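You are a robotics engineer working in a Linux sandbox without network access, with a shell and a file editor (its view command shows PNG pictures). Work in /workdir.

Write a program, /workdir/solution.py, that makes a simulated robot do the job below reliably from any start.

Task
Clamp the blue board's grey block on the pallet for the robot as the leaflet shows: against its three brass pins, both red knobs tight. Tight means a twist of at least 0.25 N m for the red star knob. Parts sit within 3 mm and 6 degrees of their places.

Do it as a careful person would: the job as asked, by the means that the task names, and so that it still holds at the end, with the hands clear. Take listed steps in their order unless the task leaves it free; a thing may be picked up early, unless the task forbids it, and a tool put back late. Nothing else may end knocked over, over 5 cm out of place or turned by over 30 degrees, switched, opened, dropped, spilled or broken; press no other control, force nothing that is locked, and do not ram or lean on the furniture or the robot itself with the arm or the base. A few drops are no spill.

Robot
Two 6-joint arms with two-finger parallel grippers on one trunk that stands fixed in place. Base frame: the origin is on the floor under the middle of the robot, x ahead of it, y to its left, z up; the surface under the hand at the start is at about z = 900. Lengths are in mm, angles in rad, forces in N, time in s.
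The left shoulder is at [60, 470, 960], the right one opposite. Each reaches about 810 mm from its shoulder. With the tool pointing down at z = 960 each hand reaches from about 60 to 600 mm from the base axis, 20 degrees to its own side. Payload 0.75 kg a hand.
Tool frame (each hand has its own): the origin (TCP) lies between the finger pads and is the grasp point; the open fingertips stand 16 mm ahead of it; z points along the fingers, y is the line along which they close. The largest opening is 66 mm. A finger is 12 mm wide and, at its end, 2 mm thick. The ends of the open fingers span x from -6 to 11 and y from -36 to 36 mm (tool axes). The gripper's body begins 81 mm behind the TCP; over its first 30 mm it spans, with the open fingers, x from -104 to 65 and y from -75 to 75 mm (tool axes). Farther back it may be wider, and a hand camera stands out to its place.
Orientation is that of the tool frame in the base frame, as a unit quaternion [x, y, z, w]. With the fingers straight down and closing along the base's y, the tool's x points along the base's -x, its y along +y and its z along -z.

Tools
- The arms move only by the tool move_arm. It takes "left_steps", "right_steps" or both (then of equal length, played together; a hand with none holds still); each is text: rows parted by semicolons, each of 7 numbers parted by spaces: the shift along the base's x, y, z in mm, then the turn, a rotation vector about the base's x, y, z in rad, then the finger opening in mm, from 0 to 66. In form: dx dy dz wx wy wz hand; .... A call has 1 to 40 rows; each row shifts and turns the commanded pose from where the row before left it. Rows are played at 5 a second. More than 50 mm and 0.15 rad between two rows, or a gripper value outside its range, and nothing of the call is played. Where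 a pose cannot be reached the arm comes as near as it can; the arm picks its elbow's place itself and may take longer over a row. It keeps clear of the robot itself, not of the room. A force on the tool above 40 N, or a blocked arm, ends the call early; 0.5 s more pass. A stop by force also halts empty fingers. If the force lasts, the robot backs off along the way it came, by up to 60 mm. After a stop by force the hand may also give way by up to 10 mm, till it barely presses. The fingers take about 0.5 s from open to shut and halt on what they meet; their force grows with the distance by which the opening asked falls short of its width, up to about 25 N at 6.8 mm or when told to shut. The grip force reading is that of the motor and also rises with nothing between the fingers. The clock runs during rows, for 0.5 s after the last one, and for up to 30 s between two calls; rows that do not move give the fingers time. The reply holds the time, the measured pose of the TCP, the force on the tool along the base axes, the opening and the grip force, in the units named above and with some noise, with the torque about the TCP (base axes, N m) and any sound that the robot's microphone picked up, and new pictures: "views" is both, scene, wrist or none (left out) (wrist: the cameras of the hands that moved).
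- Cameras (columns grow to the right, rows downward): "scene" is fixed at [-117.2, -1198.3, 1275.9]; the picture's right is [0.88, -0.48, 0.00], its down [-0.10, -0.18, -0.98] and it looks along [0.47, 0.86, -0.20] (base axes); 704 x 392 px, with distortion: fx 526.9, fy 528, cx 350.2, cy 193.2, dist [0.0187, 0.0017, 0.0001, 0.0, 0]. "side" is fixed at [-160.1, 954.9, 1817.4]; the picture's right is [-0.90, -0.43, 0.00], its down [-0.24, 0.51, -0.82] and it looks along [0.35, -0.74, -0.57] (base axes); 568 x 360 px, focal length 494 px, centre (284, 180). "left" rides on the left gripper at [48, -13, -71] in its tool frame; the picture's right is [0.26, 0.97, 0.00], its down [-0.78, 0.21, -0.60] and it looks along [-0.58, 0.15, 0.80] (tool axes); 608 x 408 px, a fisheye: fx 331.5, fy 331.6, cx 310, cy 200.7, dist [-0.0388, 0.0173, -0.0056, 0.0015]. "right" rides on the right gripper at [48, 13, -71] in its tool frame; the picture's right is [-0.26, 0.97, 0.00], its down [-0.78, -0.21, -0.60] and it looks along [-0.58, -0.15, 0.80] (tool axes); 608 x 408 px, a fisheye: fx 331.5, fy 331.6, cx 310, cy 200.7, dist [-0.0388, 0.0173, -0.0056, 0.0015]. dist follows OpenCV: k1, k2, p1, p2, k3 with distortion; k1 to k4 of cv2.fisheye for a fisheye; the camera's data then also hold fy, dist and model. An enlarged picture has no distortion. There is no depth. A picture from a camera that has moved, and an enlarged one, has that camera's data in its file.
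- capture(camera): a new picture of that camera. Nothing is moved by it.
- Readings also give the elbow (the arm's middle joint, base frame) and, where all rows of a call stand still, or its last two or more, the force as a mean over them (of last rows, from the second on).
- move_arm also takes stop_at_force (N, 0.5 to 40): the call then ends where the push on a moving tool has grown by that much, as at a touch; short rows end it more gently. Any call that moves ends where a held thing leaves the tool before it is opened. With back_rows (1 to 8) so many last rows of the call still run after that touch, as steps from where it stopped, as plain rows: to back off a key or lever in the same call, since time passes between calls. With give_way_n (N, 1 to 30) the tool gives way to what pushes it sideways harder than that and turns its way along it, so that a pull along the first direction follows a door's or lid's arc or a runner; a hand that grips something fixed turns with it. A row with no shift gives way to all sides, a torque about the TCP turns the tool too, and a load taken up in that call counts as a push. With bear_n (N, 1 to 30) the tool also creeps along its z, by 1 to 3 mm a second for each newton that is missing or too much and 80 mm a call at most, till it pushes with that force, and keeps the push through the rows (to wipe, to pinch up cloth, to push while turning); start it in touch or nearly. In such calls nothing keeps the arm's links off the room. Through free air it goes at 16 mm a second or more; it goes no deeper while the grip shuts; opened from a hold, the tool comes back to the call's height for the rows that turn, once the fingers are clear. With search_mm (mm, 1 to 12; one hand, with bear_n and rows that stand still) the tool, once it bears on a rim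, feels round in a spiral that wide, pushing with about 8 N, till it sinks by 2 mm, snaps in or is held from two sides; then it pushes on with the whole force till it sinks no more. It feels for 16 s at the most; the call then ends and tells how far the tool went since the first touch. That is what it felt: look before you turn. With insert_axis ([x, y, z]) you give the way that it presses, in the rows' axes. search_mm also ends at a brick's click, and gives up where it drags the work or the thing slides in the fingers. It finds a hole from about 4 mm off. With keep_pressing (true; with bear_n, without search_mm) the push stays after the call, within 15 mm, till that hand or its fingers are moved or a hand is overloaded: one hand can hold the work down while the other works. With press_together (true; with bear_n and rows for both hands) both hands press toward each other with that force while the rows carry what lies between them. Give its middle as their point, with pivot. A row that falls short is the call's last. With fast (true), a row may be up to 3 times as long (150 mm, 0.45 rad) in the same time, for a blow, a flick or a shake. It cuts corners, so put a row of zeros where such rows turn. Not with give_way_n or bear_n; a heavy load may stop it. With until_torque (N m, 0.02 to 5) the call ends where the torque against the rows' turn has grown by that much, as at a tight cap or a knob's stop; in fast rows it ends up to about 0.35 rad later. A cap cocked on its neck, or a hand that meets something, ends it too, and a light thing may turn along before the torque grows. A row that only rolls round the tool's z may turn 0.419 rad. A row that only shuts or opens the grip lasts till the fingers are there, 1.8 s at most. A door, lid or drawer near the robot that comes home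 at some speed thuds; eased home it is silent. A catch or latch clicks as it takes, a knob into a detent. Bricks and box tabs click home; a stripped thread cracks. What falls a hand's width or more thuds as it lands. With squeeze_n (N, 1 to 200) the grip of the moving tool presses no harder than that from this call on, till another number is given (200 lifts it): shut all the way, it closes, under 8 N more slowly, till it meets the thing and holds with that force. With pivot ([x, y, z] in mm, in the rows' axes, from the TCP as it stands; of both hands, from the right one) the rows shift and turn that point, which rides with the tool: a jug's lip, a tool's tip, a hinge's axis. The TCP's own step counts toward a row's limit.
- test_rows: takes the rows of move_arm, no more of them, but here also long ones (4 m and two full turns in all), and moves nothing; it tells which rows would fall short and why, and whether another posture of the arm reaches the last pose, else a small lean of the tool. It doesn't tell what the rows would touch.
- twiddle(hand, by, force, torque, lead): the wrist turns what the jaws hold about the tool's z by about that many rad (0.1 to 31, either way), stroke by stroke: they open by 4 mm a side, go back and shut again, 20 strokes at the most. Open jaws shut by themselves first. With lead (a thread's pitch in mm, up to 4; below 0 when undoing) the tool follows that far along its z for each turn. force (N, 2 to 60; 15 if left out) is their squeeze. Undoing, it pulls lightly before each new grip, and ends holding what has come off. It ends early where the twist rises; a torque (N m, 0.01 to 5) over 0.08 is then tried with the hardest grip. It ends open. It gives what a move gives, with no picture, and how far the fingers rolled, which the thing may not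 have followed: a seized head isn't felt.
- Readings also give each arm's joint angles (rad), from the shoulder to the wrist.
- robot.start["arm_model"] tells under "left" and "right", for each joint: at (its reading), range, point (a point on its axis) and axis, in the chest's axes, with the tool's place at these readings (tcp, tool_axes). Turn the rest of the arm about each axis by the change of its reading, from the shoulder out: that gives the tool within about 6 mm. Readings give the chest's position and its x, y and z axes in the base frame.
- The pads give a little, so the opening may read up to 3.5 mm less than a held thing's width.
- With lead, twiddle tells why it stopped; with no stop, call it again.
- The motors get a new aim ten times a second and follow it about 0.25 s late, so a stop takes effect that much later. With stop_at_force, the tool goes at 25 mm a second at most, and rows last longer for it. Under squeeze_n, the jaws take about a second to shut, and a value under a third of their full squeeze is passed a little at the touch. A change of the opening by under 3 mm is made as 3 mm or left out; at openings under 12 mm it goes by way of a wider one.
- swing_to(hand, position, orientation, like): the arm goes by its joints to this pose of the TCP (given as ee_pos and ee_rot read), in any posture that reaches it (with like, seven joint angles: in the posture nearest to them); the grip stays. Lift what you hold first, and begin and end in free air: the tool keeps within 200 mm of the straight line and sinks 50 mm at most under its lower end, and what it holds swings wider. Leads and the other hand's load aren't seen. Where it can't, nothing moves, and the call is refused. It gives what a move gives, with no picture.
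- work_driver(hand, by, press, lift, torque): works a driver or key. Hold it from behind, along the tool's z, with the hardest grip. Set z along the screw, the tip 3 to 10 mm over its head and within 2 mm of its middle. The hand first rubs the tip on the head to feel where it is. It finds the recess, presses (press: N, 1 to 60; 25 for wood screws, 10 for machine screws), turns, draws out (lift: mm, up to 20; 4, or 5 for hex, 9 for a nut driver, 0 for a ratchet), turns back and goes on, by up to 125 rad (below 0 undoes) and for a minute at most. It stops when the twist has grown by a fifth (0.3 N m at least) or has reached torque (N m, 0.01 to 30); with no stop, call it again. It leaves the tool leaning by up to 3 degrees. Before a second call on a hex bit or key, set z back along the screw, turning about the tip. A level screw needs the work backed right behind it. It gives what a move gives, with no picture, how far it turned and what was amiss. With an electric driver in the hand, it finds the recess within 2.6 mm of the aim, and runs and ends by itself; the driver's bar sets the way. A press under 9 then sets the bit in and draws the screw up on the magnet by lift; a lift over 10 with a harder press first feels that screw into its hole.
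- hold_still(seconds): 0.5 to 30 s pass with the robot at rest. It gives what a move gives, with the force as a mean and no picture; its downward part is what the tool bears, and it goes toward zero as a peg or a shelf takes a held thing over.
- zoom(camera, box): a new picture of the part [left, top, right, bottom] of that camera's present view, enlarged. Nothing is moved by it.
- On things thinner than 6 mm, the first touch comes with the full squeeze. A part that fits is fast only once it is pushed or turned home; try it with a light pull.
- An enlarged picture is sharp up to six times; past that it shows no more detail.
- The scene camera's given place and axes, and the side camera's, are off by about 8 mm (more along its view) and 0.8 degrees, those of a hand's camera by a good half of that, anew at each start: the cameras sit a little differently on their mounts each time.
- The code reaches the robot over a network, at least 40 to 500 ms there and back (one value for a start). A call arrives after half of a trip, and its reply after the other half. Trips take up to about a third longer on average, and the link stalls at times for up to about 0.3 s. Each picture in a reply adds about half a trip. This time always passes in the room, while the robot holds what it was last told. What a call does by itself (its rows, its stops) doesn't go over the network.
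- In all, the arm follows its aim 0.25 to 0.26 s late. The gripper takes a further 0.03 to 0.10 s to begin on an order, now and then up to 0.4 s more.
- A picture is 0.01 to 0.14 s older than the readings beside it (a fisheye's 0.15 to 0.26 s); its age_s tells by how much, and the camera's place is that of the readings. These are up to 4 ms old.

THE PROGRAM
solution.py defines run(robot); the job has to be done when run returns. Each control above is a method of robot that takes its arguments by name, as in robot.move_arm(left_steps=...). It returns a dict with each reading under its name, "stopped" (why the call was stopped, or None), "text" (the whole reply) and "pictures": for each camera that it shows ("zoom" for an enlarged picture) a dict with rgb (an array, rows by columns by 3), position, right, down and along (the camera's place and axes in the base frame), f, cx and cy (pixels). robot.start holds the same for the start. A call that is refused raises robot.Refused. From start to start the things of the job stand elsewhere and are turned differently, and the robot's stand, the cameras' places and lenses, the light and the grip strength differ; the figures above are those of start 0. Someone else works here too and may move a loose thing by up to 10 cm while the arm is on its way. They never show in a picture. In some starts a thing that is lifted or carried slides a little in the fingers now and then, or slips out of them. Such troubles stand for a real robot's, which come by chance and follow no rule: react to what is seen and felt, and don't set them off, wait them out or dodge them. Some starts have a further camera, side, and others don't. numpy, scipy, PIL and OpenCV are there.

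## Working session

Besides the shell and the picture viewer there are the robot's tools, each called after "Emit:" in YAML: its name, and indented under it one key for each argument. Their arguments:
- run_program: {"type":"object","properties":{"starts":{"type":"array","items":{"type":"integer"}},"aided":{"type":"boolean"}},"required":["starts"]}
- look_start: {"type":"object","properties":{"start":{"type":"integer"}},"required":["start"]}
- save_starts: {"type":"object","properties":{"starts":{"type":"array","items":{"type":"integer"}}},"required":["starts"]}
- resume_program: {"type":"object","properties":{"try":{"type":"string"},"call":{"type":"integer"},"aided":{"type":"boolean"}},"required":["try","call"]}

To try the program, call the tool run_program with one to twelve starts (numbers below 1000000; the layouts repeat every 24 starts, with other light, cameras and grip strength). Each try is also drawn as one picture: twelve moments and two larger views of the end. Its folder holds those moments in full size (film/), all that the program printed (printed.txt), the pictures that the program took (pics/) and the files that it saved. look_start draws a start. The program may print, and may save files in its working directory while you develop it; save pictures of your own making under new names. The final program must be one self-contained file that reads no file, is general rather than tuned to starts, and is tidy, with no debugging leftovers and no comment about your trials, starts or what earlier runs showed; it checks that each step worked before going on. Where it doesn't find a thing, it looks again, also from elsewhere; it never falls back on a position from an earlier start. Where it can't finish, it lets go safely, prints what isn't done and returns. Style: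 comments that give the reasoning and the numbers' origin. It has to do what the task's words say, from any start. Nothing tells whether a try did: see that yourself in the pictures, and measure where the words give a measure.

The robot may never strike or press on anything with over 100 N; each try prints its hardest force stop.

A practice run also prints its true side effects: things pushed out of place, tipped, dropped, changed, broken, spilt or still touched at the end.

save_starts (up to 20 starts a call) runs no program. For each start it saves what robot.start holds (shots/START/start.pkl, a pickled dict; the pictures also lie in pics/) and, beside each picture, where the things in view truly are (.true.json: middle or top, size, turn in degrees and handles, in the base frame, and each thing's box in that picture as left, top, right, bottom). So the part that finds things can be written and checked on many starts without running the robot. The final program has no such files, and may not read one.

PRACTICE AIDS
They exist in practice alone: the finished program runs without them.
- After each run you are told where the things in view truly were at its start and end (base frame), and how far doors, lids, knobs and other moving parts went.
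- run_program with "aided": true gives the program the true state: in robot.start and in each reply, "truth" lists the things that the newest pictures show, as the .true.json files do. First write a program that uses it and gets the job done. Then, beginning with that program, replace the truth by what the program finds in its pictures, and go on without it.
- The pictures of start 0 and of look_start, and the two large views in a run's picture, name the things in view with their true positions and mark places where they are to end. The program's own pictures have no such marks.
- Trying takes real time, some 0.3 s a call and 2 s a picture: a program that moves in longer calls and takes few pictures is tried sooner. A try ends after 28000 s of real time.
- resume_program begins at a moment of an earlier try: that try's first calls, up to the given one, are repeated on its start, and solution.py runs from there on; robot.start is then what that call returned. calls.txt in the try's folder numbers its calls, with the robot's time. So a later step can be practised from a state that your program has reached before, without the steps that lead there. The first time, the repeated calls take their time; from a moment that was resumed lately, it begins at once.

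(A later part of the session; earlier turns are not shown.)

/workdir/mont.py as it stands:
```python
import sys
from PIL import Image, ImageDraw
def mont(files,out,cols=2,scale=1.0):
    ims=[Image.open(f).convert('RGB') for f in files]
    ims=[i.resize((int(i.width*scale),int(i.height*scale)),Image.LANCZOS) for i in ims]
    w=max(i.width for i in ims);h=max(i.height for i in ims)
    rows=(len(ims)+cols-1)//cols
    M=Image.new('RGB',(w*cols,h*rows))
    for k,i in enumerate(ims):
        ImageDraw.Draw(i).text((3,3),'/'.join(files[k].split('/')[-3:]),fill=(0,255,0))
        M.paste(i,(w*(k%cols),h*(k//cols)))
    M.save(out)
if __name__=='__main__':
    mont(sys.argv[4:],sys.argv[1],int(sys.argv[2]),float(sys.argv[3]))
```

View /workdir/m.png

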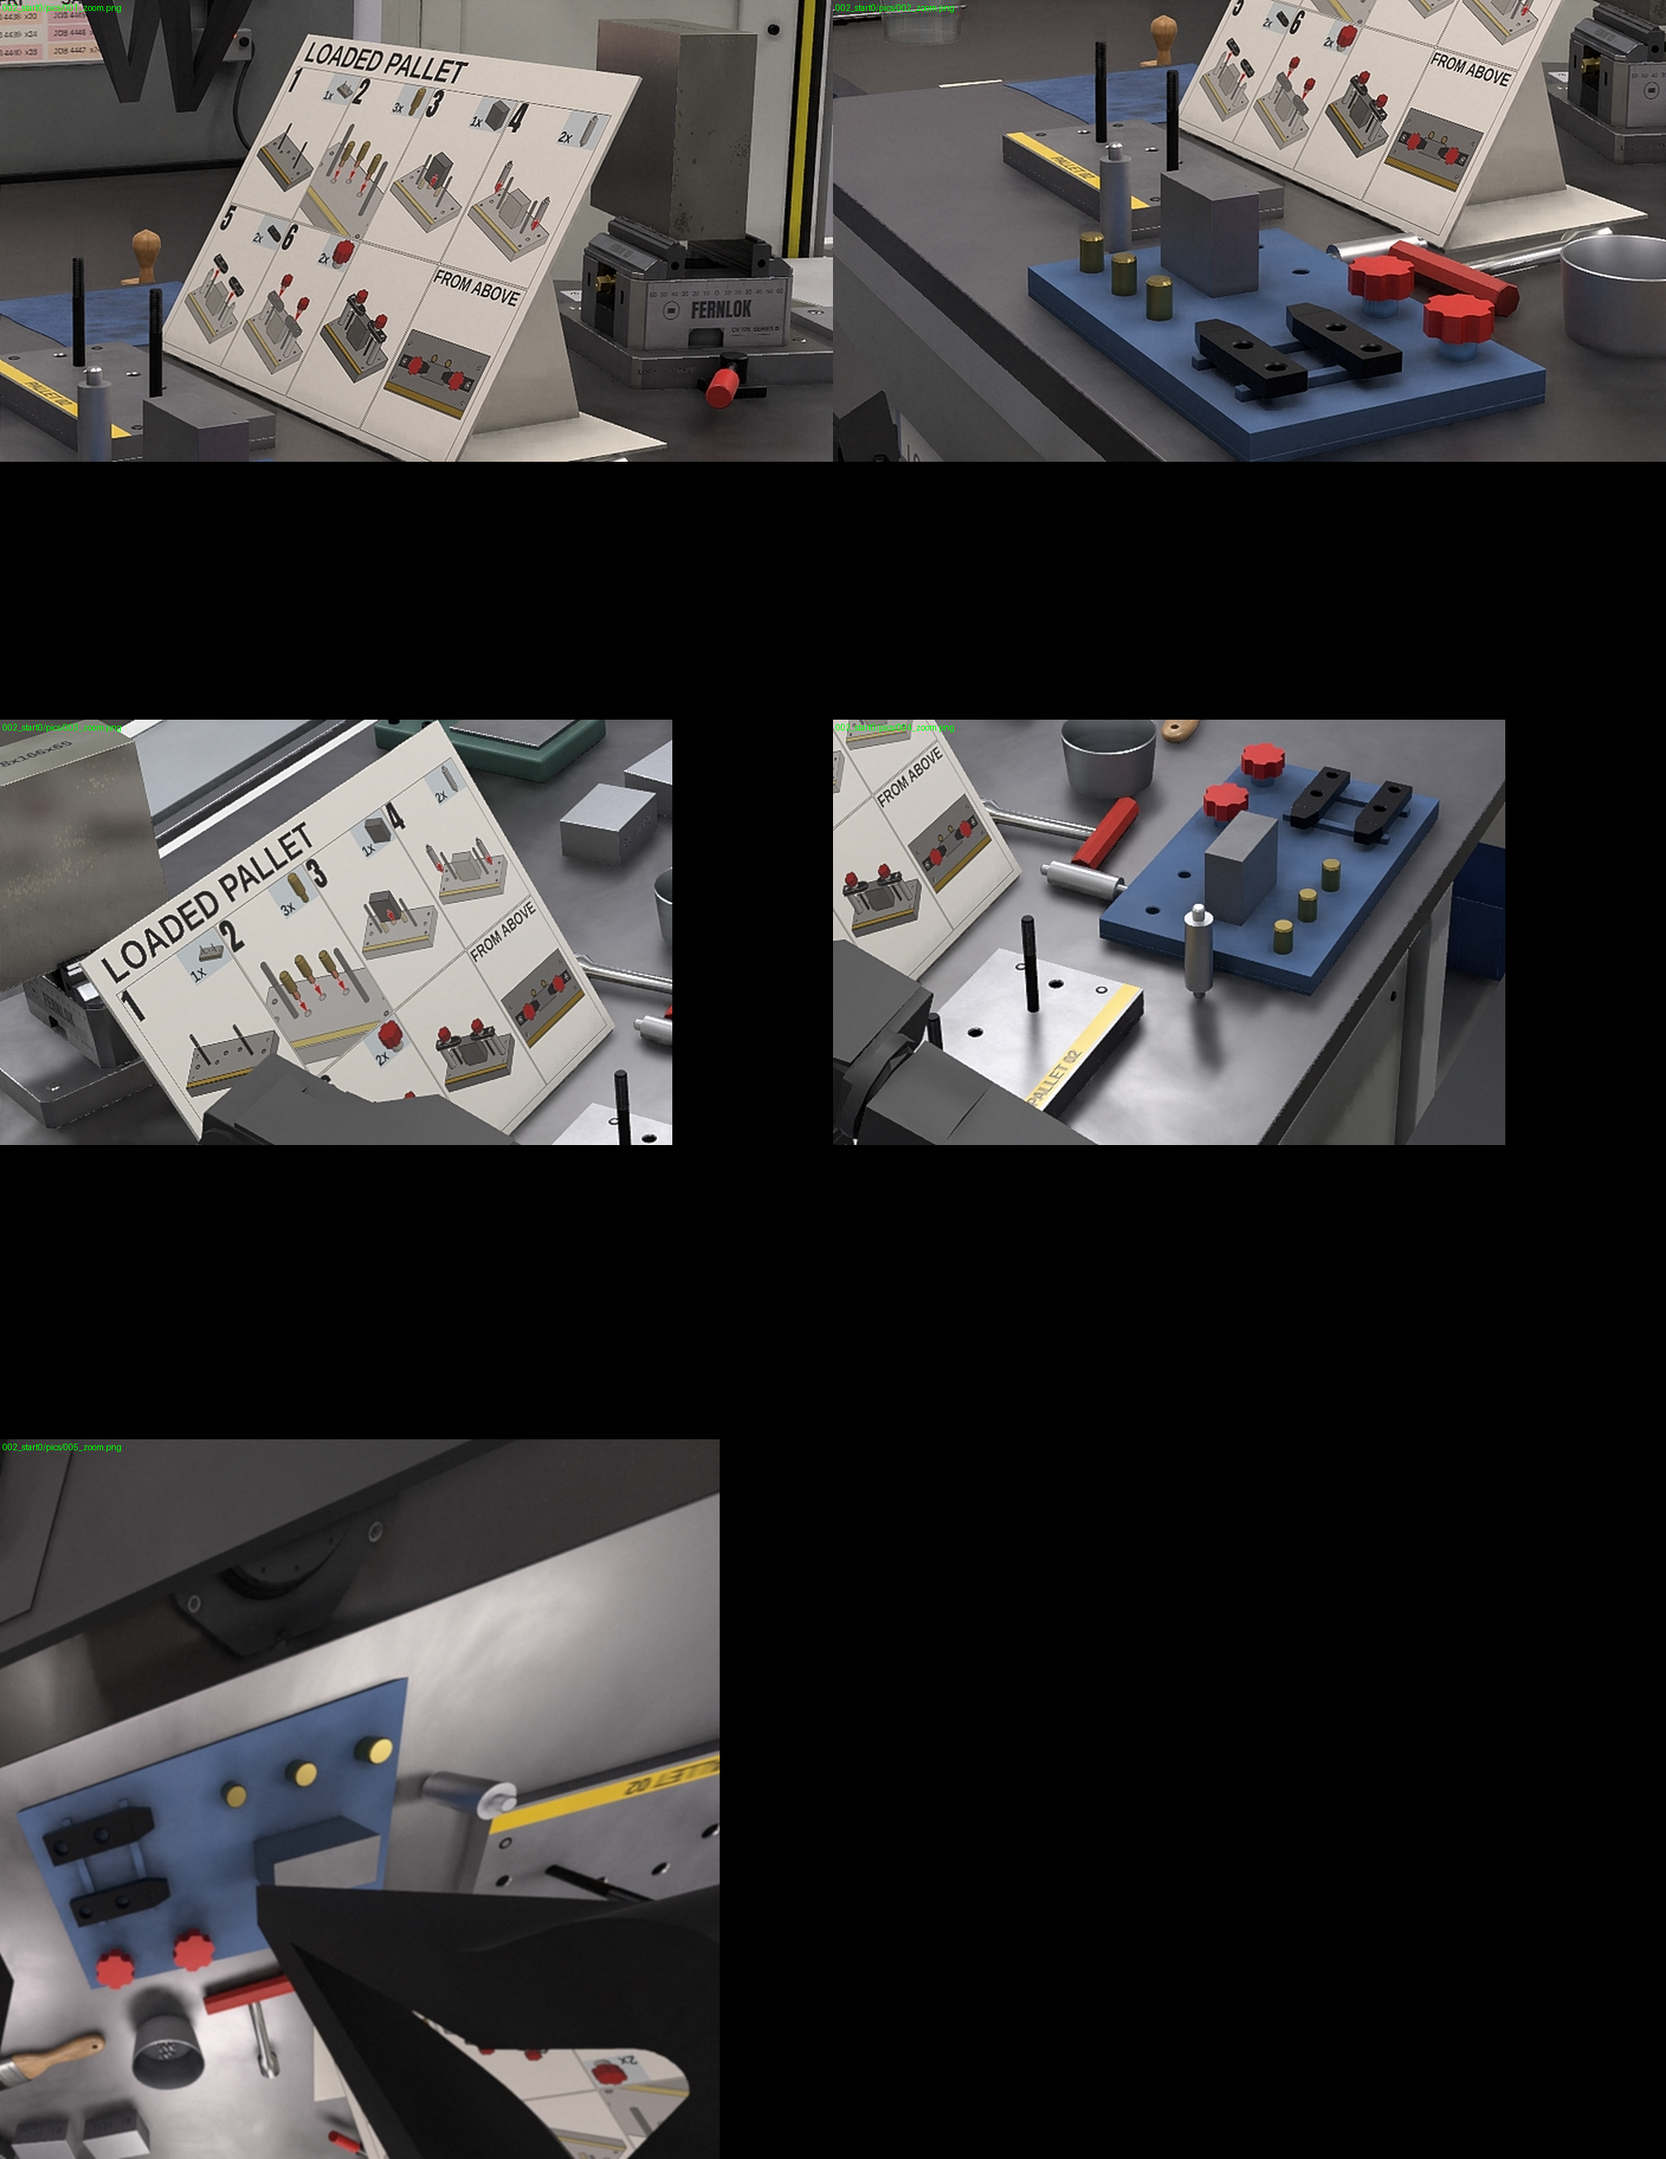

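View /workdir/m2.png

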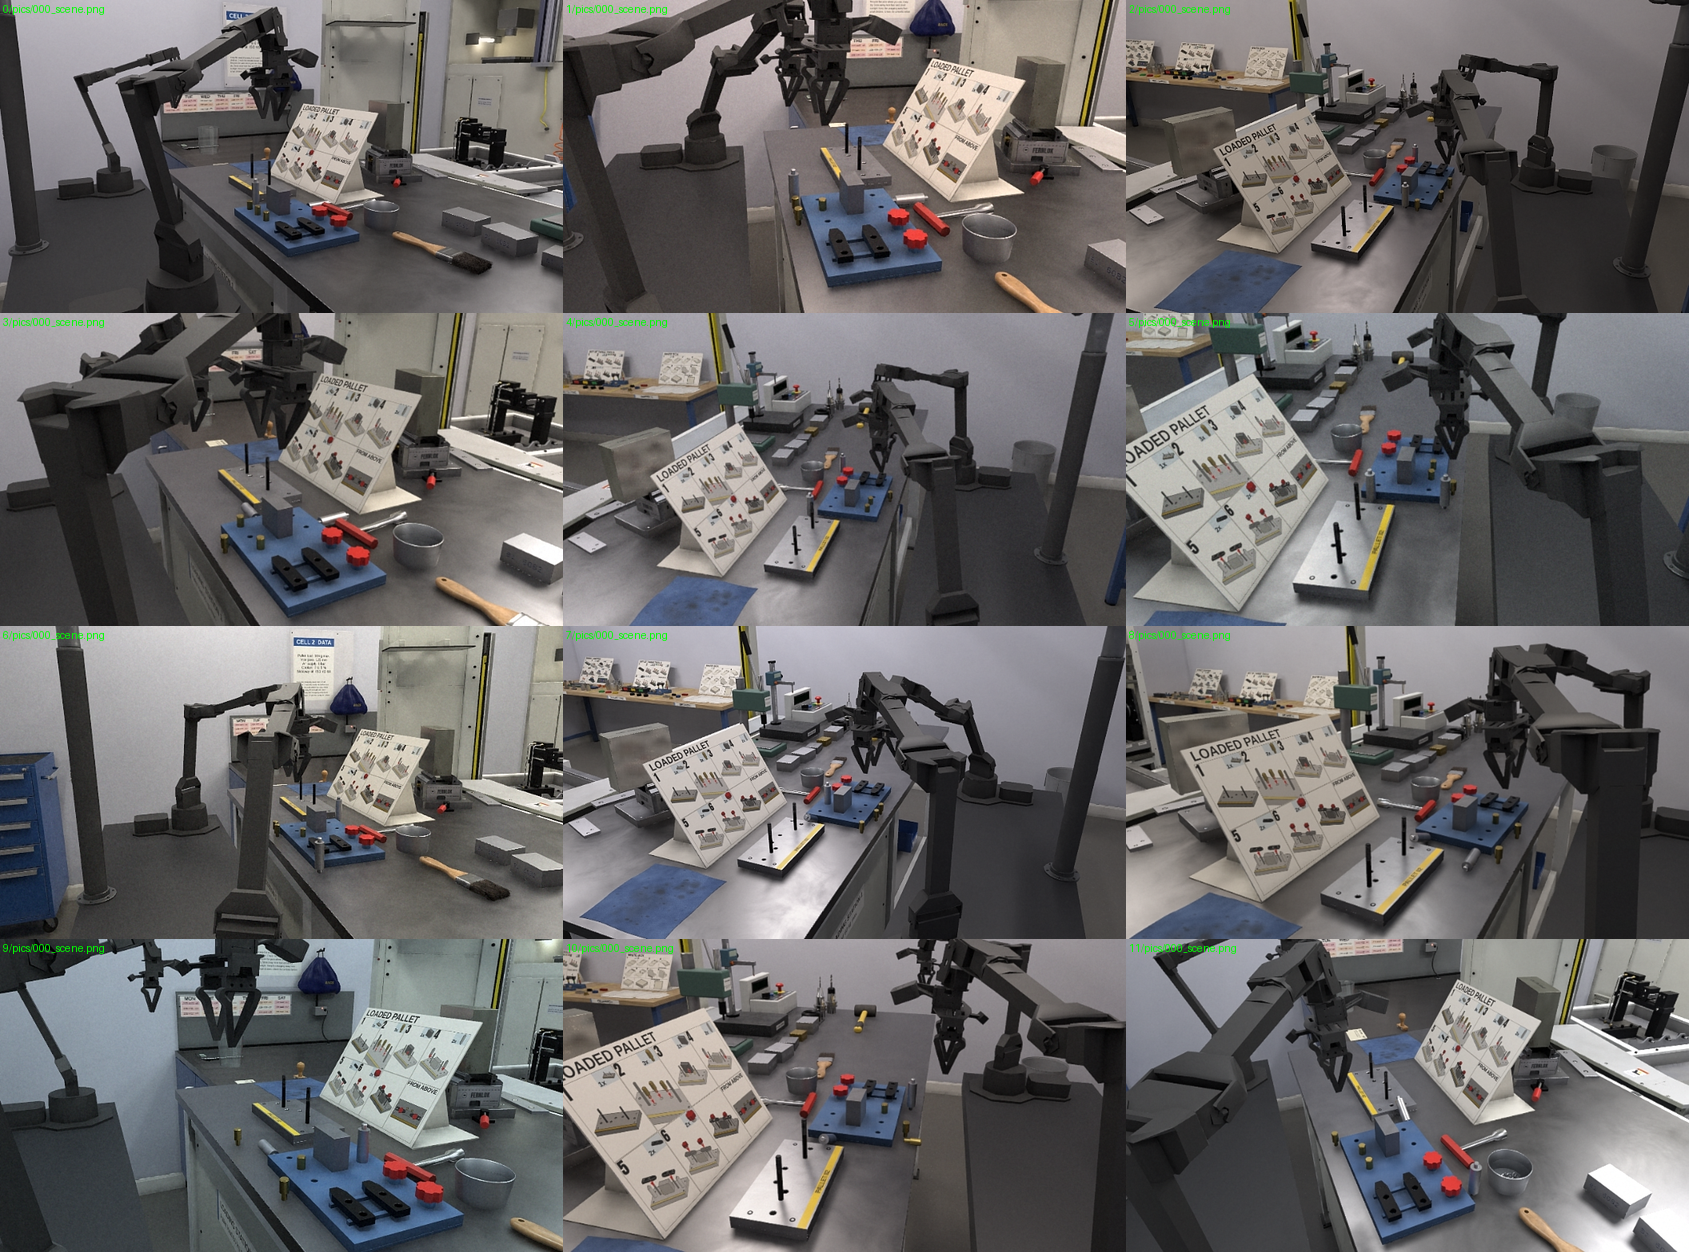

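```bash
cd /workdir; cat > tr.py <<'E'
import json,glob,pickle,sys
for s in map(int,sys.argv[1:]):
    T={}
    for f in glob.glob(f'shots/{s}/pics/*.true.json'):
        for t in json.load(open(f))['things']:
            T[(t['name'],tuple(t['centre']))]=t
    d=pickle.load(open(f'shots/{s}/start.pkl','rb'))
    print('==',s,list(d['pictures']),d['right_ee_pos'],d['left_ee_pos'],d['chest position'],d['arm_model']['right']['point'][1], d['pictures']['right']['f'],d['pictures']['right']['rgb'].shape,d['pictures']['right'].get('model'))
    print('; '.join(f"{k[0].split()[-1]} {[int(v) for v in k[1]]} y{t.get('yaw'):.0f} t{t.get('tilt')}"+(f" {t['size']}" if 'block' in k[0] else '') for k,t in sorted(T.items()) if any(w in k[0] for w in('pin','pillar','block','board','pallet'))))
E
python3 tr.py 0 1 2 3 4 5 6 7 8 9 10 11
```

```text
== 0 ['scene', 'right', 'left', 'side'] [294.0, -379.9, 1197.1] [300.8, 470.1, 1157.1] [-0.2, 0.2, 959.9] [60.0, -470.0, 0.0] 331.5 (408, 608, 3) fisheye
pin [320, -306, 925] y-90 t0; pin [320, -256, 925] y-90 t0; pin [320, -206, 925] y-90 t0; board [380, -331, 913] y-90 t0; pillar [366, -144, 943] y112 t0; pillar [518, -238, 911] y90 t90; block [380, -256, 952] y-90 t0 [72.0, 34.0, 64.0]
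== 1 ['scene', 'right', 'left', 'side'] [309.3, -281.9, 1162.5] [285.2, 42.0, 1117.6] [0.2, 0.0, 960.0] [60.0, -470.0, 0.0] 331.5 (408, 608, 3) fisheye
pin [278, -152, 919] y-96 t0; pin [279, -100, 919] y-101 t0; pin [330, -135, 925] y-90 t0; board [390, -210, 913] y-90 t0; pillar [281, -64, 943] y-75 t0; pillar [528, -111, 911] y89 t90; leaflet [705, 83, 1033] y-88 t0; block [390, -135, 952] y-90 t0 [72.0, 34.0, 64.0]; pallet [460, 120, 955] y-90 t0
== 2 ['scene', 'right', 'left', 'side'] [292.3, -199.4, 1118.8] [282.7, 61.6, 1117.2] [-0.2, 0.1, 960.1] [60.0, -470.0, 0.0] 331.5 (408, 608, 3) fisheye
pin [330, -176, 919] y55 t0; pin [332, -72, 919] y4 t0; pin [385, 7, 919] y11 t0; board [440, -160, 913] y-90 t0; pillar [425, 2, 943] y-40 t0; pillar [500, -325, 943] y-90 t0; block [440, -85, 952] y-90 t0 [72.0, 34.0, 64.0]; pallet [510, 170, 955] y-90 t0
== 3 ['scene', 'right', 'left', 'side'] [311.5, -279.5, 1170.0] [282.2, 60.0, 1117.6] [-0.0, 0.2, 960.1] [60.0, -470.0, 0.0] 331.5 (408, 608, 3) fisheye
pin [275, -139, 919] y-179 t0; pin [330, -185, 925] y-90 t0; pin [330, -85, 925] y-90 t0; board [390, -210, 913] y-90 t0; pillar [381, -17, 911] y179 t90; pillar [528, -132, 911] y91 t90; leaflet [703, 81, 1033] y-91 t0; block [390, -135, 952] y-90 t0 [72.0, 34.0, 64.0]; pallet [460, 120, 955] y-90 t0
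== 4 ['scene', 'right', 'left', 'side'] [308.6, -172.1, 1118.2] [275.9, 86.0, 1118.1] [-0.2, -0.0, 959.9] [60.0, -470.0, 0.0] 331.5 (408, 608, 3) fisheye
pin [278, -102, 919] y-116 t0; pin [330, -35, 925] y-90 t0; pin [330, 15, 925] y-90 t0; board [390, -110, 913] y-90 t0; pillar [489, -279, 943] y83 t0; pillar [501, 58, 943] y93 t0; block [390, -35, 952] y-90 t0 [72.0, 34.0, 64.0]; pallet [460, 220, 955] y-90 t0
== 5 ['scene', 'right', 'left', 'side'] [284.9, -210.5, 1118.6] [278.9, 75.7, 1117.4] [-0.1, 0.2, 959.8] [60.0, -470.0, 0.0] 331.5 (408, 608, 3) fisheye
pin [276, -102, 919] y-100 t0; pin [330, -185, 925] y-90 t0; pin [330, -135, 925] y-90 t0; board [390, -210, 913] y-90 t0; pillar [291, -44, 943] y-81 t0; pillar [457, -45, 943] y-59 t0; leaflet [685, 87, 1033] y-92 t0; block [390, -135, 952] y-90 t0 [72.0, 34.0, 64.0]; pallet [460, 120, 955] y-90 t0
== 6 ['scene', 'right', 'left', 'side'] [281.1, -65.1, 1117.5] [308.0, 173.9, 1118.5] [-0.2, -0.0, 960.2] [60.0, -470.0, 0.0] 331.5 (408, 608, 3) fisheye
pin [278, 90, 919] y-91 t0; pin [282, 120, 919] y-82 t0; pin [330, 15, 925] y-90 t0; board [390, -10, 913] y-90 t0; pillar [298, -180, 943] y133 t0; pillar [505, 156, 943] y-133 t0; leaflet [708, 278, 1033] y-89 t0; block [390, 65, 952] y-90 t0 [72.0, 34.0, 64.0]; pallet [460, 320, 955] y-90 t0
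== 7 ['scene', 'right', 'left', 'side'] [283.6, -52.0, 1117.4] [287.0, 207.2, 1159.8] [0.0, -0.0, 960.1] [60.0, -470.0, 0.0] 331.5 (408, 608, 3) fisheye
pin [325, 21, 919] y-12 t0; pin [326, -28, 919] y-14 t0; pin [341, 110, 919] y-73 t0; board [440, -60, 913] y-90 t0; pillar [498, 128, 926] y117 t58; pillar [500, 0, 952] y-90 t0; block [440, 15, 952] y-90 t0 [72.0, 34.0, 64.0]; pallet [510, 270, 955] y-90 t0
== 8 ['scene', 'right', 'left', 'side'] [269.4, -104.5, 1117.5] [265.3, 113.9, 1117.6] [-0.1, -0.1, 960.2] [60.0, -470.0, 0.0] 331.5 (408, 608, 3) fisheye
pin [283, -80, 919] y88 t0; pin [288, 54, 919] y127 t0; pin [341, -98, 925] y-92 t0; board [400, -125, 913] y-92 t0; pillar [337, 83, 911] y-177 t90; pillar [466, 65, 923] y-7 t67; block [403, -50, 952] y-92 t0 [72.0, 34.0, 64.0]; pallet [460, 220, 955] y-90 t0
== 9 ['scene', 'right', 'left', 'side'] [287.9, -303.8, 1178.3] [300.7, 470.4, 1156.3] [0.2, -0.2, 960.0] [60.0, -470.0, 0.0] 331.5 (408, 608, 3) fisheye
pin [382, -301, 919] y51 t0; pin [386, -55, 919] y115 t0; pin [442, -245, 925] y-91 t0; board [501, -321, 913] y-91 t0; pillar [428, -126, 911] y179 t90; pillar [562, -261, 952] y-91 t0; block [502, -246, 952] y-91 t0 [72.0, 34.0, 64.0]
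== 10 ['scene', 'right', 'left', 'side'] [342.4, -700.2, 1108.1] [265.7, 114.3, 1117.6] [-0.1, 0.0, 960.0] [60.0, -470.0, 0.0] 331.5 (408, 608, 3) fisheye
pin [310, 60, 908] y-90 t90; pin [329, 30, 919] y-69 t0; pin [387, -40, 925] y-90 t0; board [447, -65, 913] y-90 t0; pillar [329, -114, 943] y115 t0; pillar [485, 124, 925] y173 t61; block [447, 10, 952] y-90 t0 [72.0, 34.0, 64.0]; pallet [510, 270, 955] y-90 t0
== 11 ['scene', 'right', 'left', 'side'] [270.5, -228.1, 1153.4] [300.7, 469.8, 1157.4] [0.1, -0.0, 960.0] [60.0, -470.0, 0.0] 331.5 (408, 608, 3) fisheye
pin [286, -109, 919] y-173 t0; pin [330, -235, 925] y-90 t0; pin [330, -185, 925] y-90 t0; board [390, -260, 913] y-90 t0; pillar [477, -72, 926] y160 t58; pillar [504, -373, 943] y177 t0; block [390, -185, 952] y-90 t0 [72.0, 34.0, 64.0]; pallet [460, 70, 955] y-90 t0
```

```bash
cd /workdir; grep -o '"name": "[a-z ]*pallet[^}]*}' shots/6/pics/*.true.json | head -2;  grep -o '"name": "[a-z ]*leaflet[^}]*}' shots/6/pics/*.true.json | head -1
cat > solution.py <<'E'
import pickle, numpy as np
from scipy.spatial.transform import Rotation as Ro
LOG=[]
def run(robot):
    st=robot.start
    cmd={h:[np.array(st[h+'_ee_pos'],float),Ro.from_quat(st[h+'_ee_rot'])] for h in('left','right')}
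    def go(h,p,R,g=66,views=None,hold=2):
        p0,R0=cmd[h]; d=np.array(p)-p0; w=(R*R0.inv()).as_rotvec()
        n=int(max(1,np.ceil(np.linalg.norm(d)/25),np.ceil(np.linalg.norm(w)/0.12)))
        rows=[' '.join('%.4f'%v for v in [*(d/n),*(w/n),g])]*n+['0 0 0 0 0 0 %g'%g]*hold
        kw={h+'_steps':';'.join(rows)}
        if views: kw['views']=views
        r=robot.move_arm(**kw); cmd[h]=[np.array(p,float),R]
        e=np.array(r[h+'_ee_pos'])-p; ew=np.degrees((Ro.from_quat(r[h+'_ee_rot'])*R.inv()).as_rotvec())
        print(r['t'],h,np.round(p),'err',e.round(1),ew.round(2),'F',r[h+'_force'],r['stopped'])
        return r
    def down(yaw,tilt=0):
        return Ro.from_euler('z',yaw,degrees=True)*Ro.from_euler('y',180-tilt,degrees=True)
    r=go('left',[400,320,1120],down(0,-25)); print(r['text'])
    LOG.append(robot.capture(camera='left'))
    r=robot.zoom(camera='left',box=[100,0,500,300]);print(r['text']); LOG.append(r)
    for i in range(6): go('left',[400+i*1+1,320,1120],down(0,-25))
    for i in range(8): go('left',[406-i*1-1,320,1120],down(0,-25))
    for i in range(5): go('left',[398,320+2*i+2,1120],down(0,-25))
    for i in range(5): go('left',[398,330,1120+2*i+2],down(0,-25))
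    go('left',[440,320,1060],down(0,-25))
    LOG.append(robot.capture(camera='left'))
    r=robot.zoom(camera='left',box=[200,80,420,260]); LOG.append(r)
    go('left',[500,280,1100],down(0,30))
    LOG.append(robot.capture(camera='left'))
    r=robot.zoom(camera='left',box=[200,80,420,260]); LOG.append(r)
    go('left',[500,200,1070],down(0,30))
    LOG.append(robot.capture(camera='left'))
    r=robot.zoom(camera='left',box=[200,80,420,260]); LOG.append(r)
    pickle.dump(LOG,open('log.pkl','wb'))
E
```

```text
shots/6/pics/000_left.true.json:"name": "steel pallet", "centre": [460.0, 320.0, 955.0], "size": [250.0, 130.0, 109.0], "yaw": -90.0, "tilt": 0, "foot_top_z": [900.0, 1009.0], "box": [275, 137, 505, 279]}
shots/6/pics/000_left.true.json:"name": "pallet leaflet", "centre": [708.0, 278.0, 1033.0], "size": [420.0, 193.0, 265.0], "yaw": -89.0, "tilt": 0, "foot_top_z": [900.0, 1165.0], "box": [107, 260, 470, 474]}
shots/6/pics/000_left.true.json:"name": "pallet leaflet", "centre": [708.0, 278.0, 1033.0], "size": [420.0, 193.0, 265.0], "yaw": -89.0, "tilt": 0, "foot_top_z": [900.0, 1165.0], "box": [107, 260, 470, 474]}
```

Emit:
run_program:
  starts: [6]
  aided: true

```text
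start 6: the program ran to its end; ended at 36 s after 36 calls; force stops 0; side effects: none; picture: runs/003_start6/film.png
truly, at the start (base frame, mm): brass stop pin middle [282.0, 120.0, 919.0], turned -82.0 degrees; brass stop pin middle [278.0, 90.0, 919.0], turned -91.0 degrees; brass stop pin middle [330.0, 15.0, 925.0], turned -90.0 degrees; small grey block middle [390.0, 65.0, 952.0], turned -90.0 degrees; heel pillar middle [298.0, -180.0, 943.0], turned 133.0 degrees; black clamp strap middle [328.0, -95.0, 933.0], turned -90.0 degrees; heel pillar middle [505.0, 156.0, 943.0], turned -133.0 degrees; black clamp strap middle [388.0, -95.0, 933.0], turned -90.0 degrees; red star knob middle [453.0, -40.0, 935.0], turned -90.0 degrees; red star knob middle [453.0, -120.0, 935.0], turned -90.0 degrees; clamp kit board middle [390.0, -10.0, 913.0], turned -90.0 degrees; steel pallet middle [460.0, 320.0, 955.0], turned -90.0 degrees; red T-handle vice wrench middle [599.0, -1.0, 912.0], turned -85.0 degrees; swarf tin middle [590.0, -120.0, 925.0], turned -90.0 degrees; swarf curl middle [597.0, -120.0, 909.0], turned -87.0 degrees; pallet leaflet middle [708.0, 278.0, 1033.0], turned -89.0 degrees
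truly, at the end (base frame, mm): brass stop pin middle [282.0, 120.0, 919.0], turned -82.0 degrees; brass stop pin middle [278.0, 90.0, 919.0], turned -91.0 degrees; brass stop pin middle [330.0, 15.0, 925.0], turned -90.0 degrees; small grey block middle [390.0, 65.0, 952.0], turned -90.0 degrees; heel pillar middle [298.0, -180.0, 943.0], turned 133.0 degrees; black clamp strap middle [328.0, -95.0, 933.0], turned -90.0 degrees; heel pillar middle [505.0, 156.0, 943.0], turned -133.0 degrees; black clamp strap middle [388.0, -95.0, 933.0], turned -90.0 degrees; red star knob middle [453.0, -40.0, 935.0], turned -90.0 degrees; red star knob middle [453.0, -120.0, 935.0], turned -90.0 degrees; steel pallet middle [460.0, 320.0, 955.0], turned -90.0 degrees; clamp kit board middle [390.0, -10.0, 913.0], turned -90.0 degrees; pallet leaflet middle [708.0, 278.0, 1033.0], turned -89.0 degrees; red T-handle vice wrench middle [599.0, -1.0, 912.0], turned -85.0 degrees; swarf tin middle [590.0, -120.0, 925.0], turned -90.0 degrees; swarf curl middle [597.0, -120.0, 909.0], turned -87.0 degrees
[-5.0, 1.1, -3.2] None
4.5 left [ 402  320 1120] err [-10.  -12.1   0.1] [-0.21 -2.63  0.63] F [-4.5, 1.4, -2.5] None
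5.6 left [ 403  320 1120] err [-10.9 -12.1   0.2] [-0.21 -2.63  0.63] F [-4.1, 1.1, -2.2] None
6.8 left [ 404  320 1120] err [-11.  -12.6  -0.5] [-0.21 -2.51  0.63] F [-3.9, 1.9, -2.1] None
8.0 left [ 405  320 1120] err [-11.5 -12.7  -1. ] [-0.21 -2.51  0.63] F [-4.8, 2.2, -3.7] None
9.1 left [ 406  320 1120] err [-11.  -13.2  -0.7] [-0.21 -2.51  0.63] F [-3.2, 1.0, -1.2] None
10.3 left [ 405  320 1120] err [-10.  -13.2  -0.7] [-0.21 -2.51  0.63] F [0.0, 0.6, 0.3] None
11.5 left [ 404  320 1120] err [ -9.  -13.3  -0.8] [-0.24 -2.51  0.52] F [-1.3, 1.0, -0.7] None
12.6 left [ 403  320 1120] err [ -8.2 -13.3  -1.1] [-0.21 -2.4   0.63] F [2.6, -1.0, 2.1] None
13.8 left [ 402  320 1120] err [ -7.3 -13.3  -2.2] [-0.21 -2.16  0.63] F [4.1, -1.5, 1.3] None
15.0 left [ 401  320 1120] err [ -6.6 -13.2  -2.7] [-0.12 -2.16  0.5 ] F [4.2, -1.4, 2.7] None
16.1 left [ 400  320 1120] err [ -6.4 -13.7  -3.6] [-0.12 -1.93  0.5 ] F [4.9, -2.0, 2.8] None
17.3 left [ 399  320 1120] err [ -5.6 -13.8  -4.6] [-0.12 -1.82  0.5 ] F [5.5, -2.1, 2.0] None
18.4 left [ 398  320 1120] err [ -5.8 -14.6  -6.5] [-0.04 -1.57  0.36] F [6.2, -2.3, 2.0] None
19.6 left [ 398  322 1120] err [ -7.  -16.   -6.5] [-0.04 -1.57  0.36] F [5.5, -2.5, 2.6] None
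20.8 left [ 398  324 1120] err [ -6.3 -16.4  -6.4] [-0.12 -1.57  0.5 ] F [5.8, -2.3, 3.1] None
21.9 left [ 398  326 1120] err [ -7.2 -16.3  -6. ] [-0.01 -1.46  0.47] F [5.9, -1.9, 2.7] None
23.1 left [ 398  328 1120] err [ -6.4 -16.   -6.1] [-0.12 -1.57  0.5 ] F [6.5, -2.5, 2.5] None
24.3 left [ 398  330 1120] err [ -7.8 -15.5  -5.6] [-0.04 -1.46  0.36] F [5.6, -1.6, 2.2] None
25.4 left [ 398  330 1122] err [ -8.4 -14.9  -7.4] [-0.01 -1.46  0.47] F [1.7, -0.3, -0.6] None
26.6 left [ 398  330 1124] err [ -8.6 -14.7  -6.7] [-0.04 -1.46  0.36] F [-0.2, -0.7, -2.1] None
27.8 left [ 398  330 1126] err [ -8.8 -14.4  -7. ] [-0.04 -1.57  0.36] F [2.0, -0.3, -0.2] None
28.5 left [ 398  330 1128] err [ -8.8 -14.4  -8.9] [-0.04 -1.57  0.36] F [1.7, -0.6, 0.1] None
29.7 left [ 398  330 1130] err [ -9.3 -14.4 -10.4] [ 0.07 -1.46  0.34] F [-0.2, -0.1, -2.1] None
31.4 left [ 440  320 1060] err [-11.7 -13.3  -2.2] [-0.49 -2.74  0.46] F [-0.2, 0.6, 0.7] None
34.2 left [ 500  280 1100] err [ -9.6 -17.2 -14.3] [ 0.34 -1.69 -0.38] F [5.1, -2.3, 1.8] None
36.1 left [ 500  200 1070] err [-14.5 -14.8  -8.1] [ 0.01 -2.52 -0.47] F [-2.0, 3.4, -1.0] None
```

```bash
cd /workdir; head -c 1500 runs/003*/printed.txt; head -5 runs/003*/calls.txt; ls runs/003*/pics; python3 mont.py m.png 3 1 $(ls runs/003*/pics/*.png | grep -v 000_)
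```

```text
2.0 left [ 400  320 1120] err [ -8.6 -11.5  -0.2] [-0.3  -2.63  0.77] F [-5.2, 1.1, -3.3] None
t: 2.0
left_ee_pos: [391.4, 308.5, 1119.8]
left_ee_rot: [-0.006, 0.981, -0.004, -0.194]
left_force: [-5.2, 1.1, -3.3]
left_ft_torque: [0.02, -0.1, 0.02]
left_gripper_width: 65.9
left_grasp_force: 0.2
left_joint angles: [0.374, 0.309, 0.0, 1.004, 0.182, 2.185, 0.463]
left_elbow: [197.9, 416.0, 1228.0]
left hand out of reach, approached as far as the arm can: row 7 (row 7: joint 5 at its end (1 is at the shoulder); short by 17.0 mm and 0.052 rad)
right_ee_pos: [280.6, -65.2, 1117.9]
right_ee_rot: [-0.003, 1.0, -0.007, -0.005]
right_force: [-2.5, -4.1, -3.4]
right_ft_torque: [0.11, -0.07, -0.02]
right_gripper_width: 65.9
right_grasp_force: 0.0
right_joint angles: [1.07, 0.466, 0.0, 0.707, 0.003, 1.986, 1.066]
right_elbow: [150.1, -305.0, 1201.1]
left joints allow a turn about the tool's z of: [3.491, -2.443]
chest position: [-0.2, -0.0, 960.2]
chest axes: [[1.0, 0.0, 0.0], [0.0, 1.0, 0.0], [0.0, 0.0, 1.0]]
1.09 times; it has an f, cx and cy of its own
3.3 left [ 401  320 1120] err [ -9.6 -11.6   0. ] [-0.21 -2.51  0.63] F [-5.0, 1.1, -3.2] None
4.5 left [ 402  320 1120] err [-10.  -12.1   0.1] [-0.21 -2.63  0.63] F [-4.5, 1.4, -2.5] None
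5.6 left [ 403  320 1120] err [-10.9 -12.1   0.2] [-0.21 -2.63  0.63] F [-4.1, 1.1, -2.2] None
6.8 left [ 404  320 1120] err [-11.  -12.6  -0.5] [-0.21 -2.51  0.63] F [-3.9, 1.9, -2.1] None
8.0 left [ 405  320 1120] err [-11.5 -12.7  -1. ] [-0.21 -2.511 2.0 s move_arm
2 2.0 s capture
3 2.1 s zoom
4 3.3 s move_arm
5 4.5 s move_arm
000_left.json
000_left.png
000_right.json
000_right.png
000_scene.json
000_scene.png
000_side.json
000_side.png
002_left.json
002_left.png
003_zoom.json
003_zoom.png
034_left.json
034_left.png
035_zoom.json
035_zoom.png
038_left.json
038_left.png
039_zoom.json
039_zoom.png
041_left.json
041_left.png
042_zoom.json
042_zoom.png
```

View /workdir/m.png

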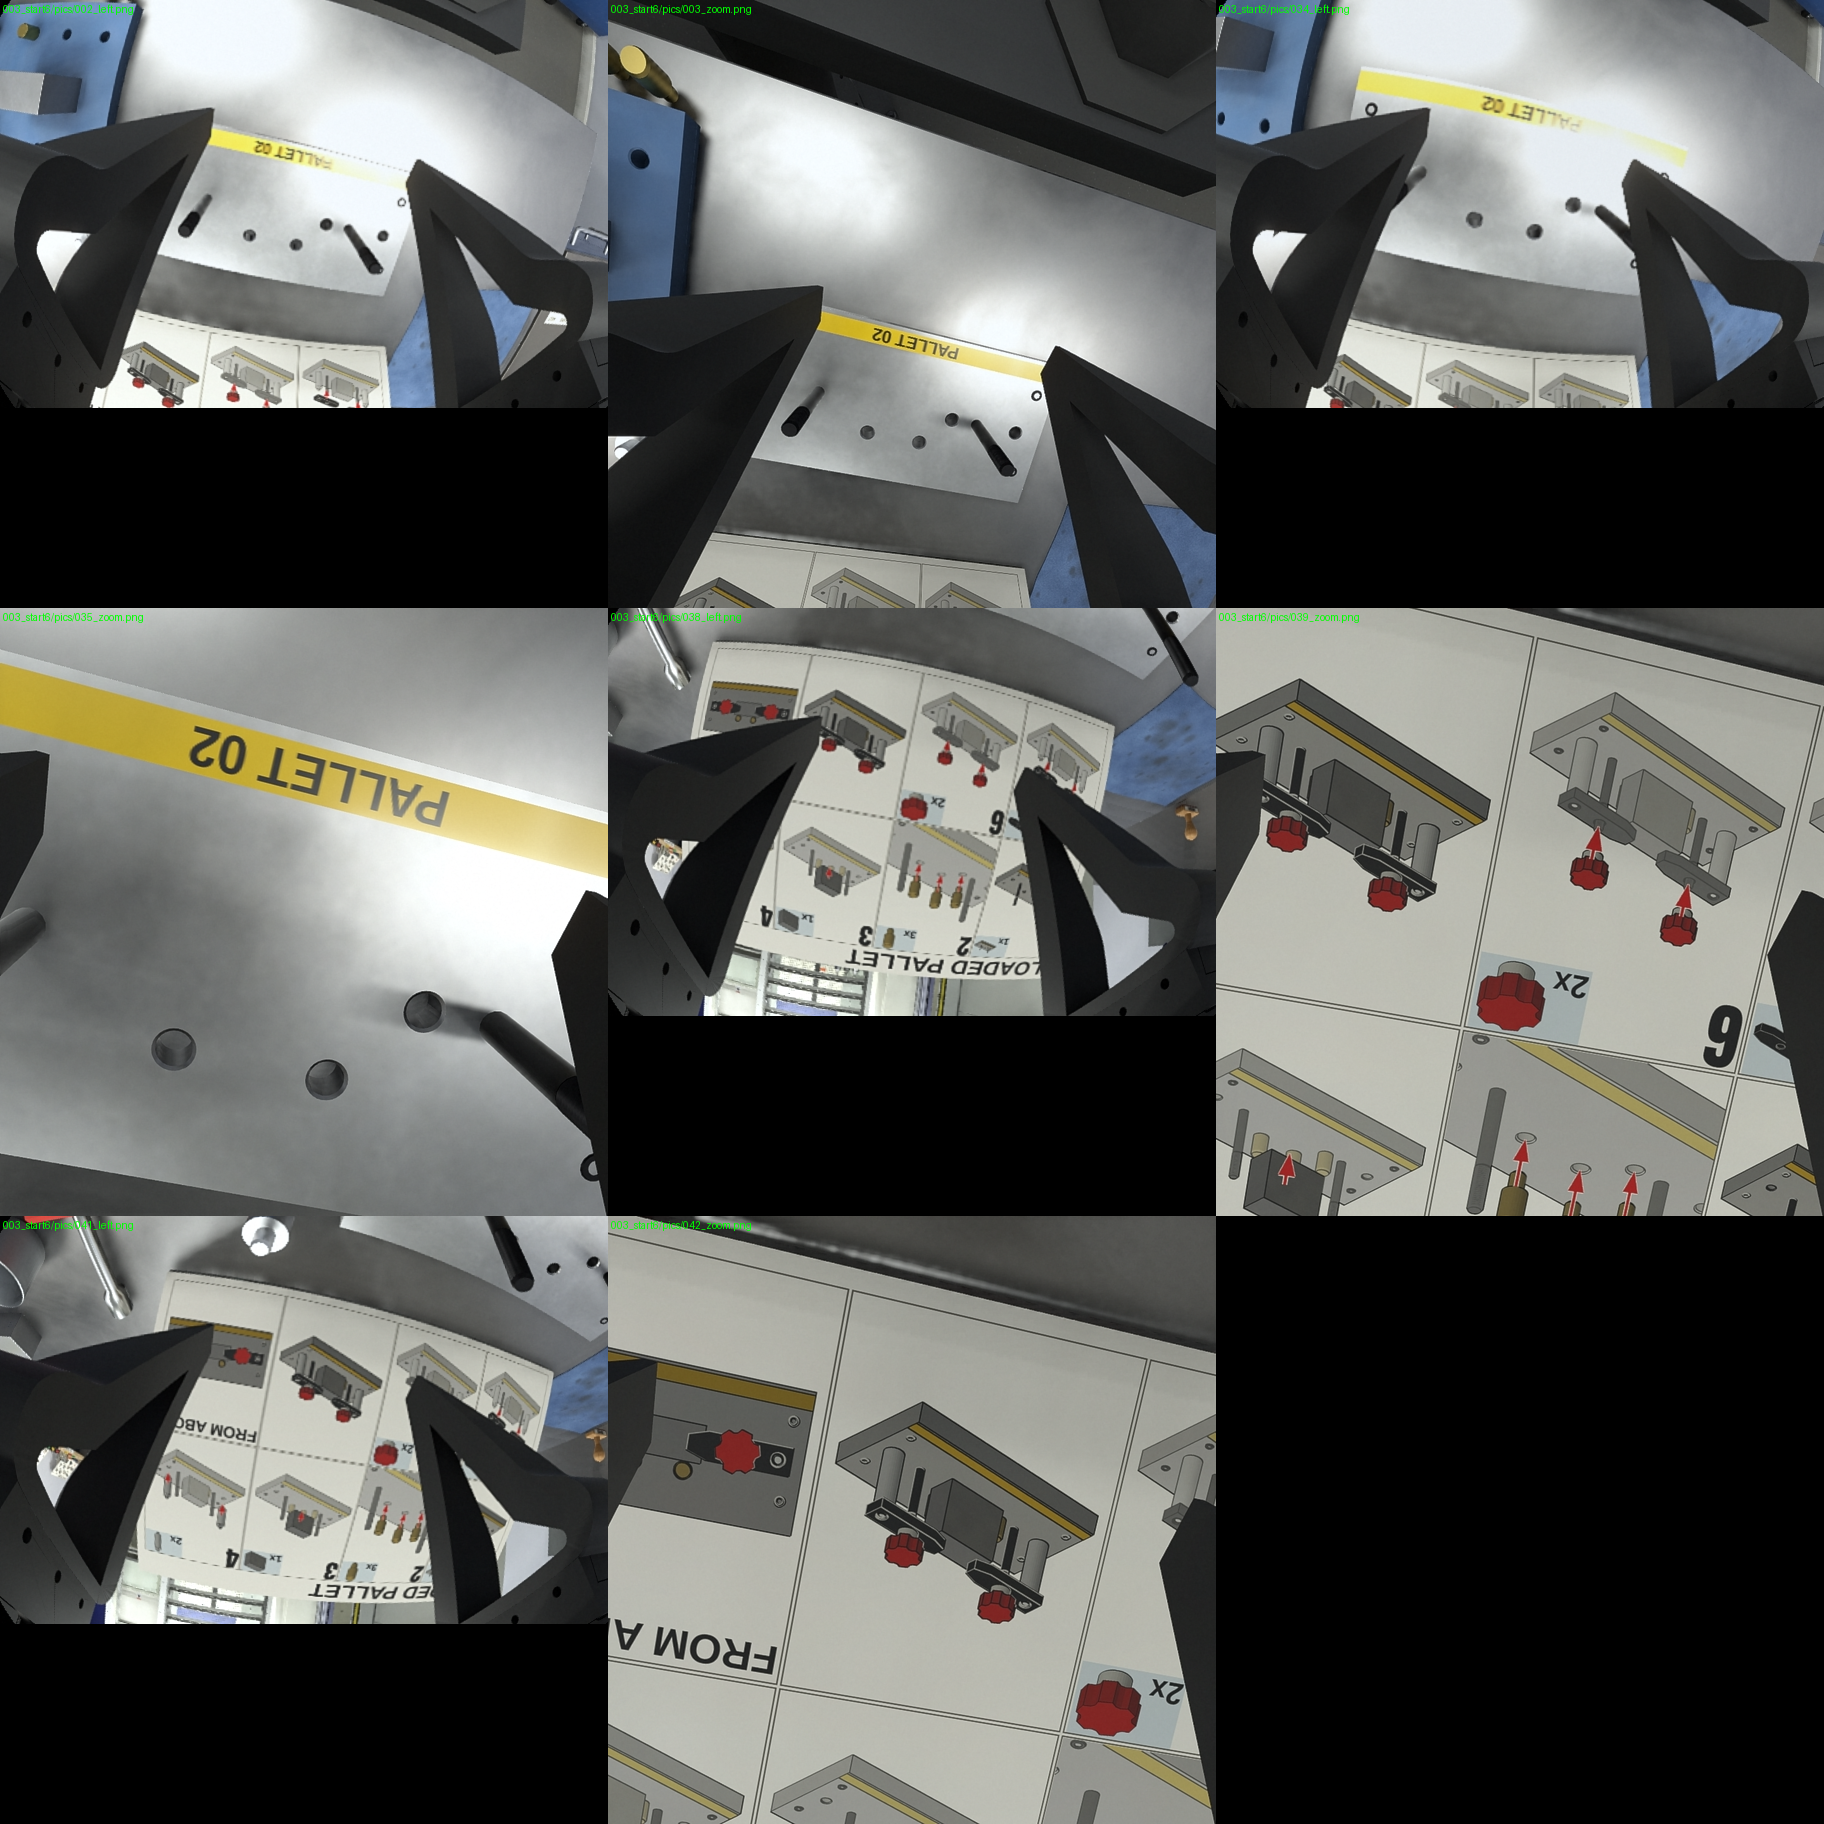

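```bash
mkdir -p /workdir/dev; cd /workdir; cat > dev/kin.py <<'E'
import pickle, numpy as np, cv2
from scipy.spatial.transform import Rotation as Ro

def rot(v):
    return cv2.Rodrigues(np.asarray(v, float).reshape(3))[0]
def rotvec(R):
    return Ro.from_matrix(R).as_rotvec()
def pose(R=None, p=(0, 0, 0)):
    T = np.eye(4)
    if R is not None: T[:3, :3] = R
    T[:3, 3] = p
    return T
def inv(T):
    return pose(T[:3, :3].T, -T[:3, :3].T @ T[:3, 3])
J6=[0,1,3,4,5,6]
class Kin:
    def __init__(s,start,h):
        m=start['arm_model'][h]
        s.at=np.array(m['at'])[J6]; s.lim=np.array(m['range'])[J6]
        c=np.array([0,0,960.])
        s.pt=np.array(m['point'])[J6]+c; a=np.array(m['axis'])[J6]; s.ax=a/np.linalg.norm(a,axis=1)[:,None]
        u,_,vt=np.linalg.svd(np.array(m['tool_axes']).T)
        s.T0=pose(u@vt,np.array(m['tcp'])+c)
    def fk(s,q,full=False):
        T=np.eye(4);P=[];A=[];L=[]
        for i in range(6):
            P.append(T[:3,:3]@s.pt[i]+T[:3,3]);A.append(T[:3,:3]@s.ax[i])
            R=rot(s.ax[i]*(q[i]-s.at[i])); T=T@pose(R,s.pt[i]-R@s.pt[i]); L.append(T)
        T=T@s.T0
        if not full: return T
        P=np.array(P);A=np.array(A)
        return T,np.vstack([np.cross(A,T[:3,3]-P).T,A.T]),P,A,L
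    def ik(s,T,q):
        q=np.array(q,float)
        for _ in range(60):
            Tc,J,*_=s.fk(q,True)
            e=np.r_[T[:3,3]-Tc[:3,3],200*rotvec(T[:3,:3]@Tc[:3,:3].T)]
            if np.linalg.norm(e)<1e-3: break
            J[3:]*=200
            d=np.linalg.solve(J.T@J+25*np.eye(6),J.T@e); q+=d*min(1,0.3/np.abs(d).max())
        return q,np.linalg.norm(e)
def down(yaw,tilt=0,side=0):
    return (Ro.from_euler('z',yaw,degrees=True)*Ro.from_euler('x',side,degrees=True)*Ro.from_euler('y',180-tilt,degrees=True)).as_matrix()
class XArm:
    def __init__(s,robot,h):
        s.r=robot;s.h=h;s.k=Kin(robot.start,h);s.q=np.array(robot.start[h+'_joint angles'])[J6];s.qc=s.q.copy();s.g=66;s.log=[]
    def goq(s,q,hold=1,g=None):
        if g is not None: s.g=g
        q=np.array(q,float)
        T0=s.k.fk(s.qc);T1=s.k.fk(q)
        n=int(max(1,np.ceil(np.linalg.norm(T1[:3,3]-T0[:3,3])/25),np.ceil(np.abs(q-s.qc).sum()/0.14)))
        rows=[]
        for i in range(n):
            T=s.k.fk(s.qc+(q-s.qc)*(i+1)/n)
            rows.append(' '.join('%.6f'%v for v in [*(T[:3,3]-T0[:3,3]),*rotvec(T[:3,:3]@T0[:3,:3].T),s.g]));T0=T
        rows+=['0 0 0 0 0 0 %g'%s.g]*hold
        while rows:
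            r=s.r.move_arm(**{s.h+'_steps':';'.join(rows[:40])});rows=rows[40:]
            if r['stopped'] or 'reach' in r['text']: print(r['stopped'],[l for l in r['text'].split('\n') if 'reach' in l])
        s.qc=q.copy();s.q=np.array(r[s.h+'_joint angles'])[J6];s.last=r
        s.log.append(dict(qc=s.qc.copy(),q=s.q.copy(),p=r[s.h+'_ee_pos'],F=r[s.h+'_force'],M=r[s.h+'_ft_torque'],t=r['t']))
        return r
    def go(s,p,R,**kw):
        q,e=s.k.ik(pose(R,p),s.qc)
        if e>0.1 or (q<s.k.lim[:,0]+0.03).any() or (q>s.k.lim[:,1]-0.03).any():
            return None
        return s.goq(q,**kw)
E
cat > dev/e1.py <<'E'
def run(robot):
    a=XArm(robot,'left')
    a.go([420,300,1090],down(0))
    q0=a.qc.copy()
    for j in range(6):
        for d in list(range(1,9))+list(range(7,-9,-1))+list(range(-7,1)):
            q=q0.copy();q[j]+=d*(0.003 if j<3 else 0.006);a.goq(q)
    rng=np.random.default_rng(0)
    for i in range(60):
        r=a.go([rng.uniform(250,450),rng.uniform(280,480),rng.uniform(1070,1150)],down(rng.uniform(-90,60),rng.uniform(-20,30),rng.uniform(-20,20)))
        if r: a.goq(a.qc,hold=5)
    pickle.dump((robot.start,a.log),open('log.pkl','wb'))
E
cat dev/kin.py dev/e1.py > solution.py
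```

```text
(no output)
```

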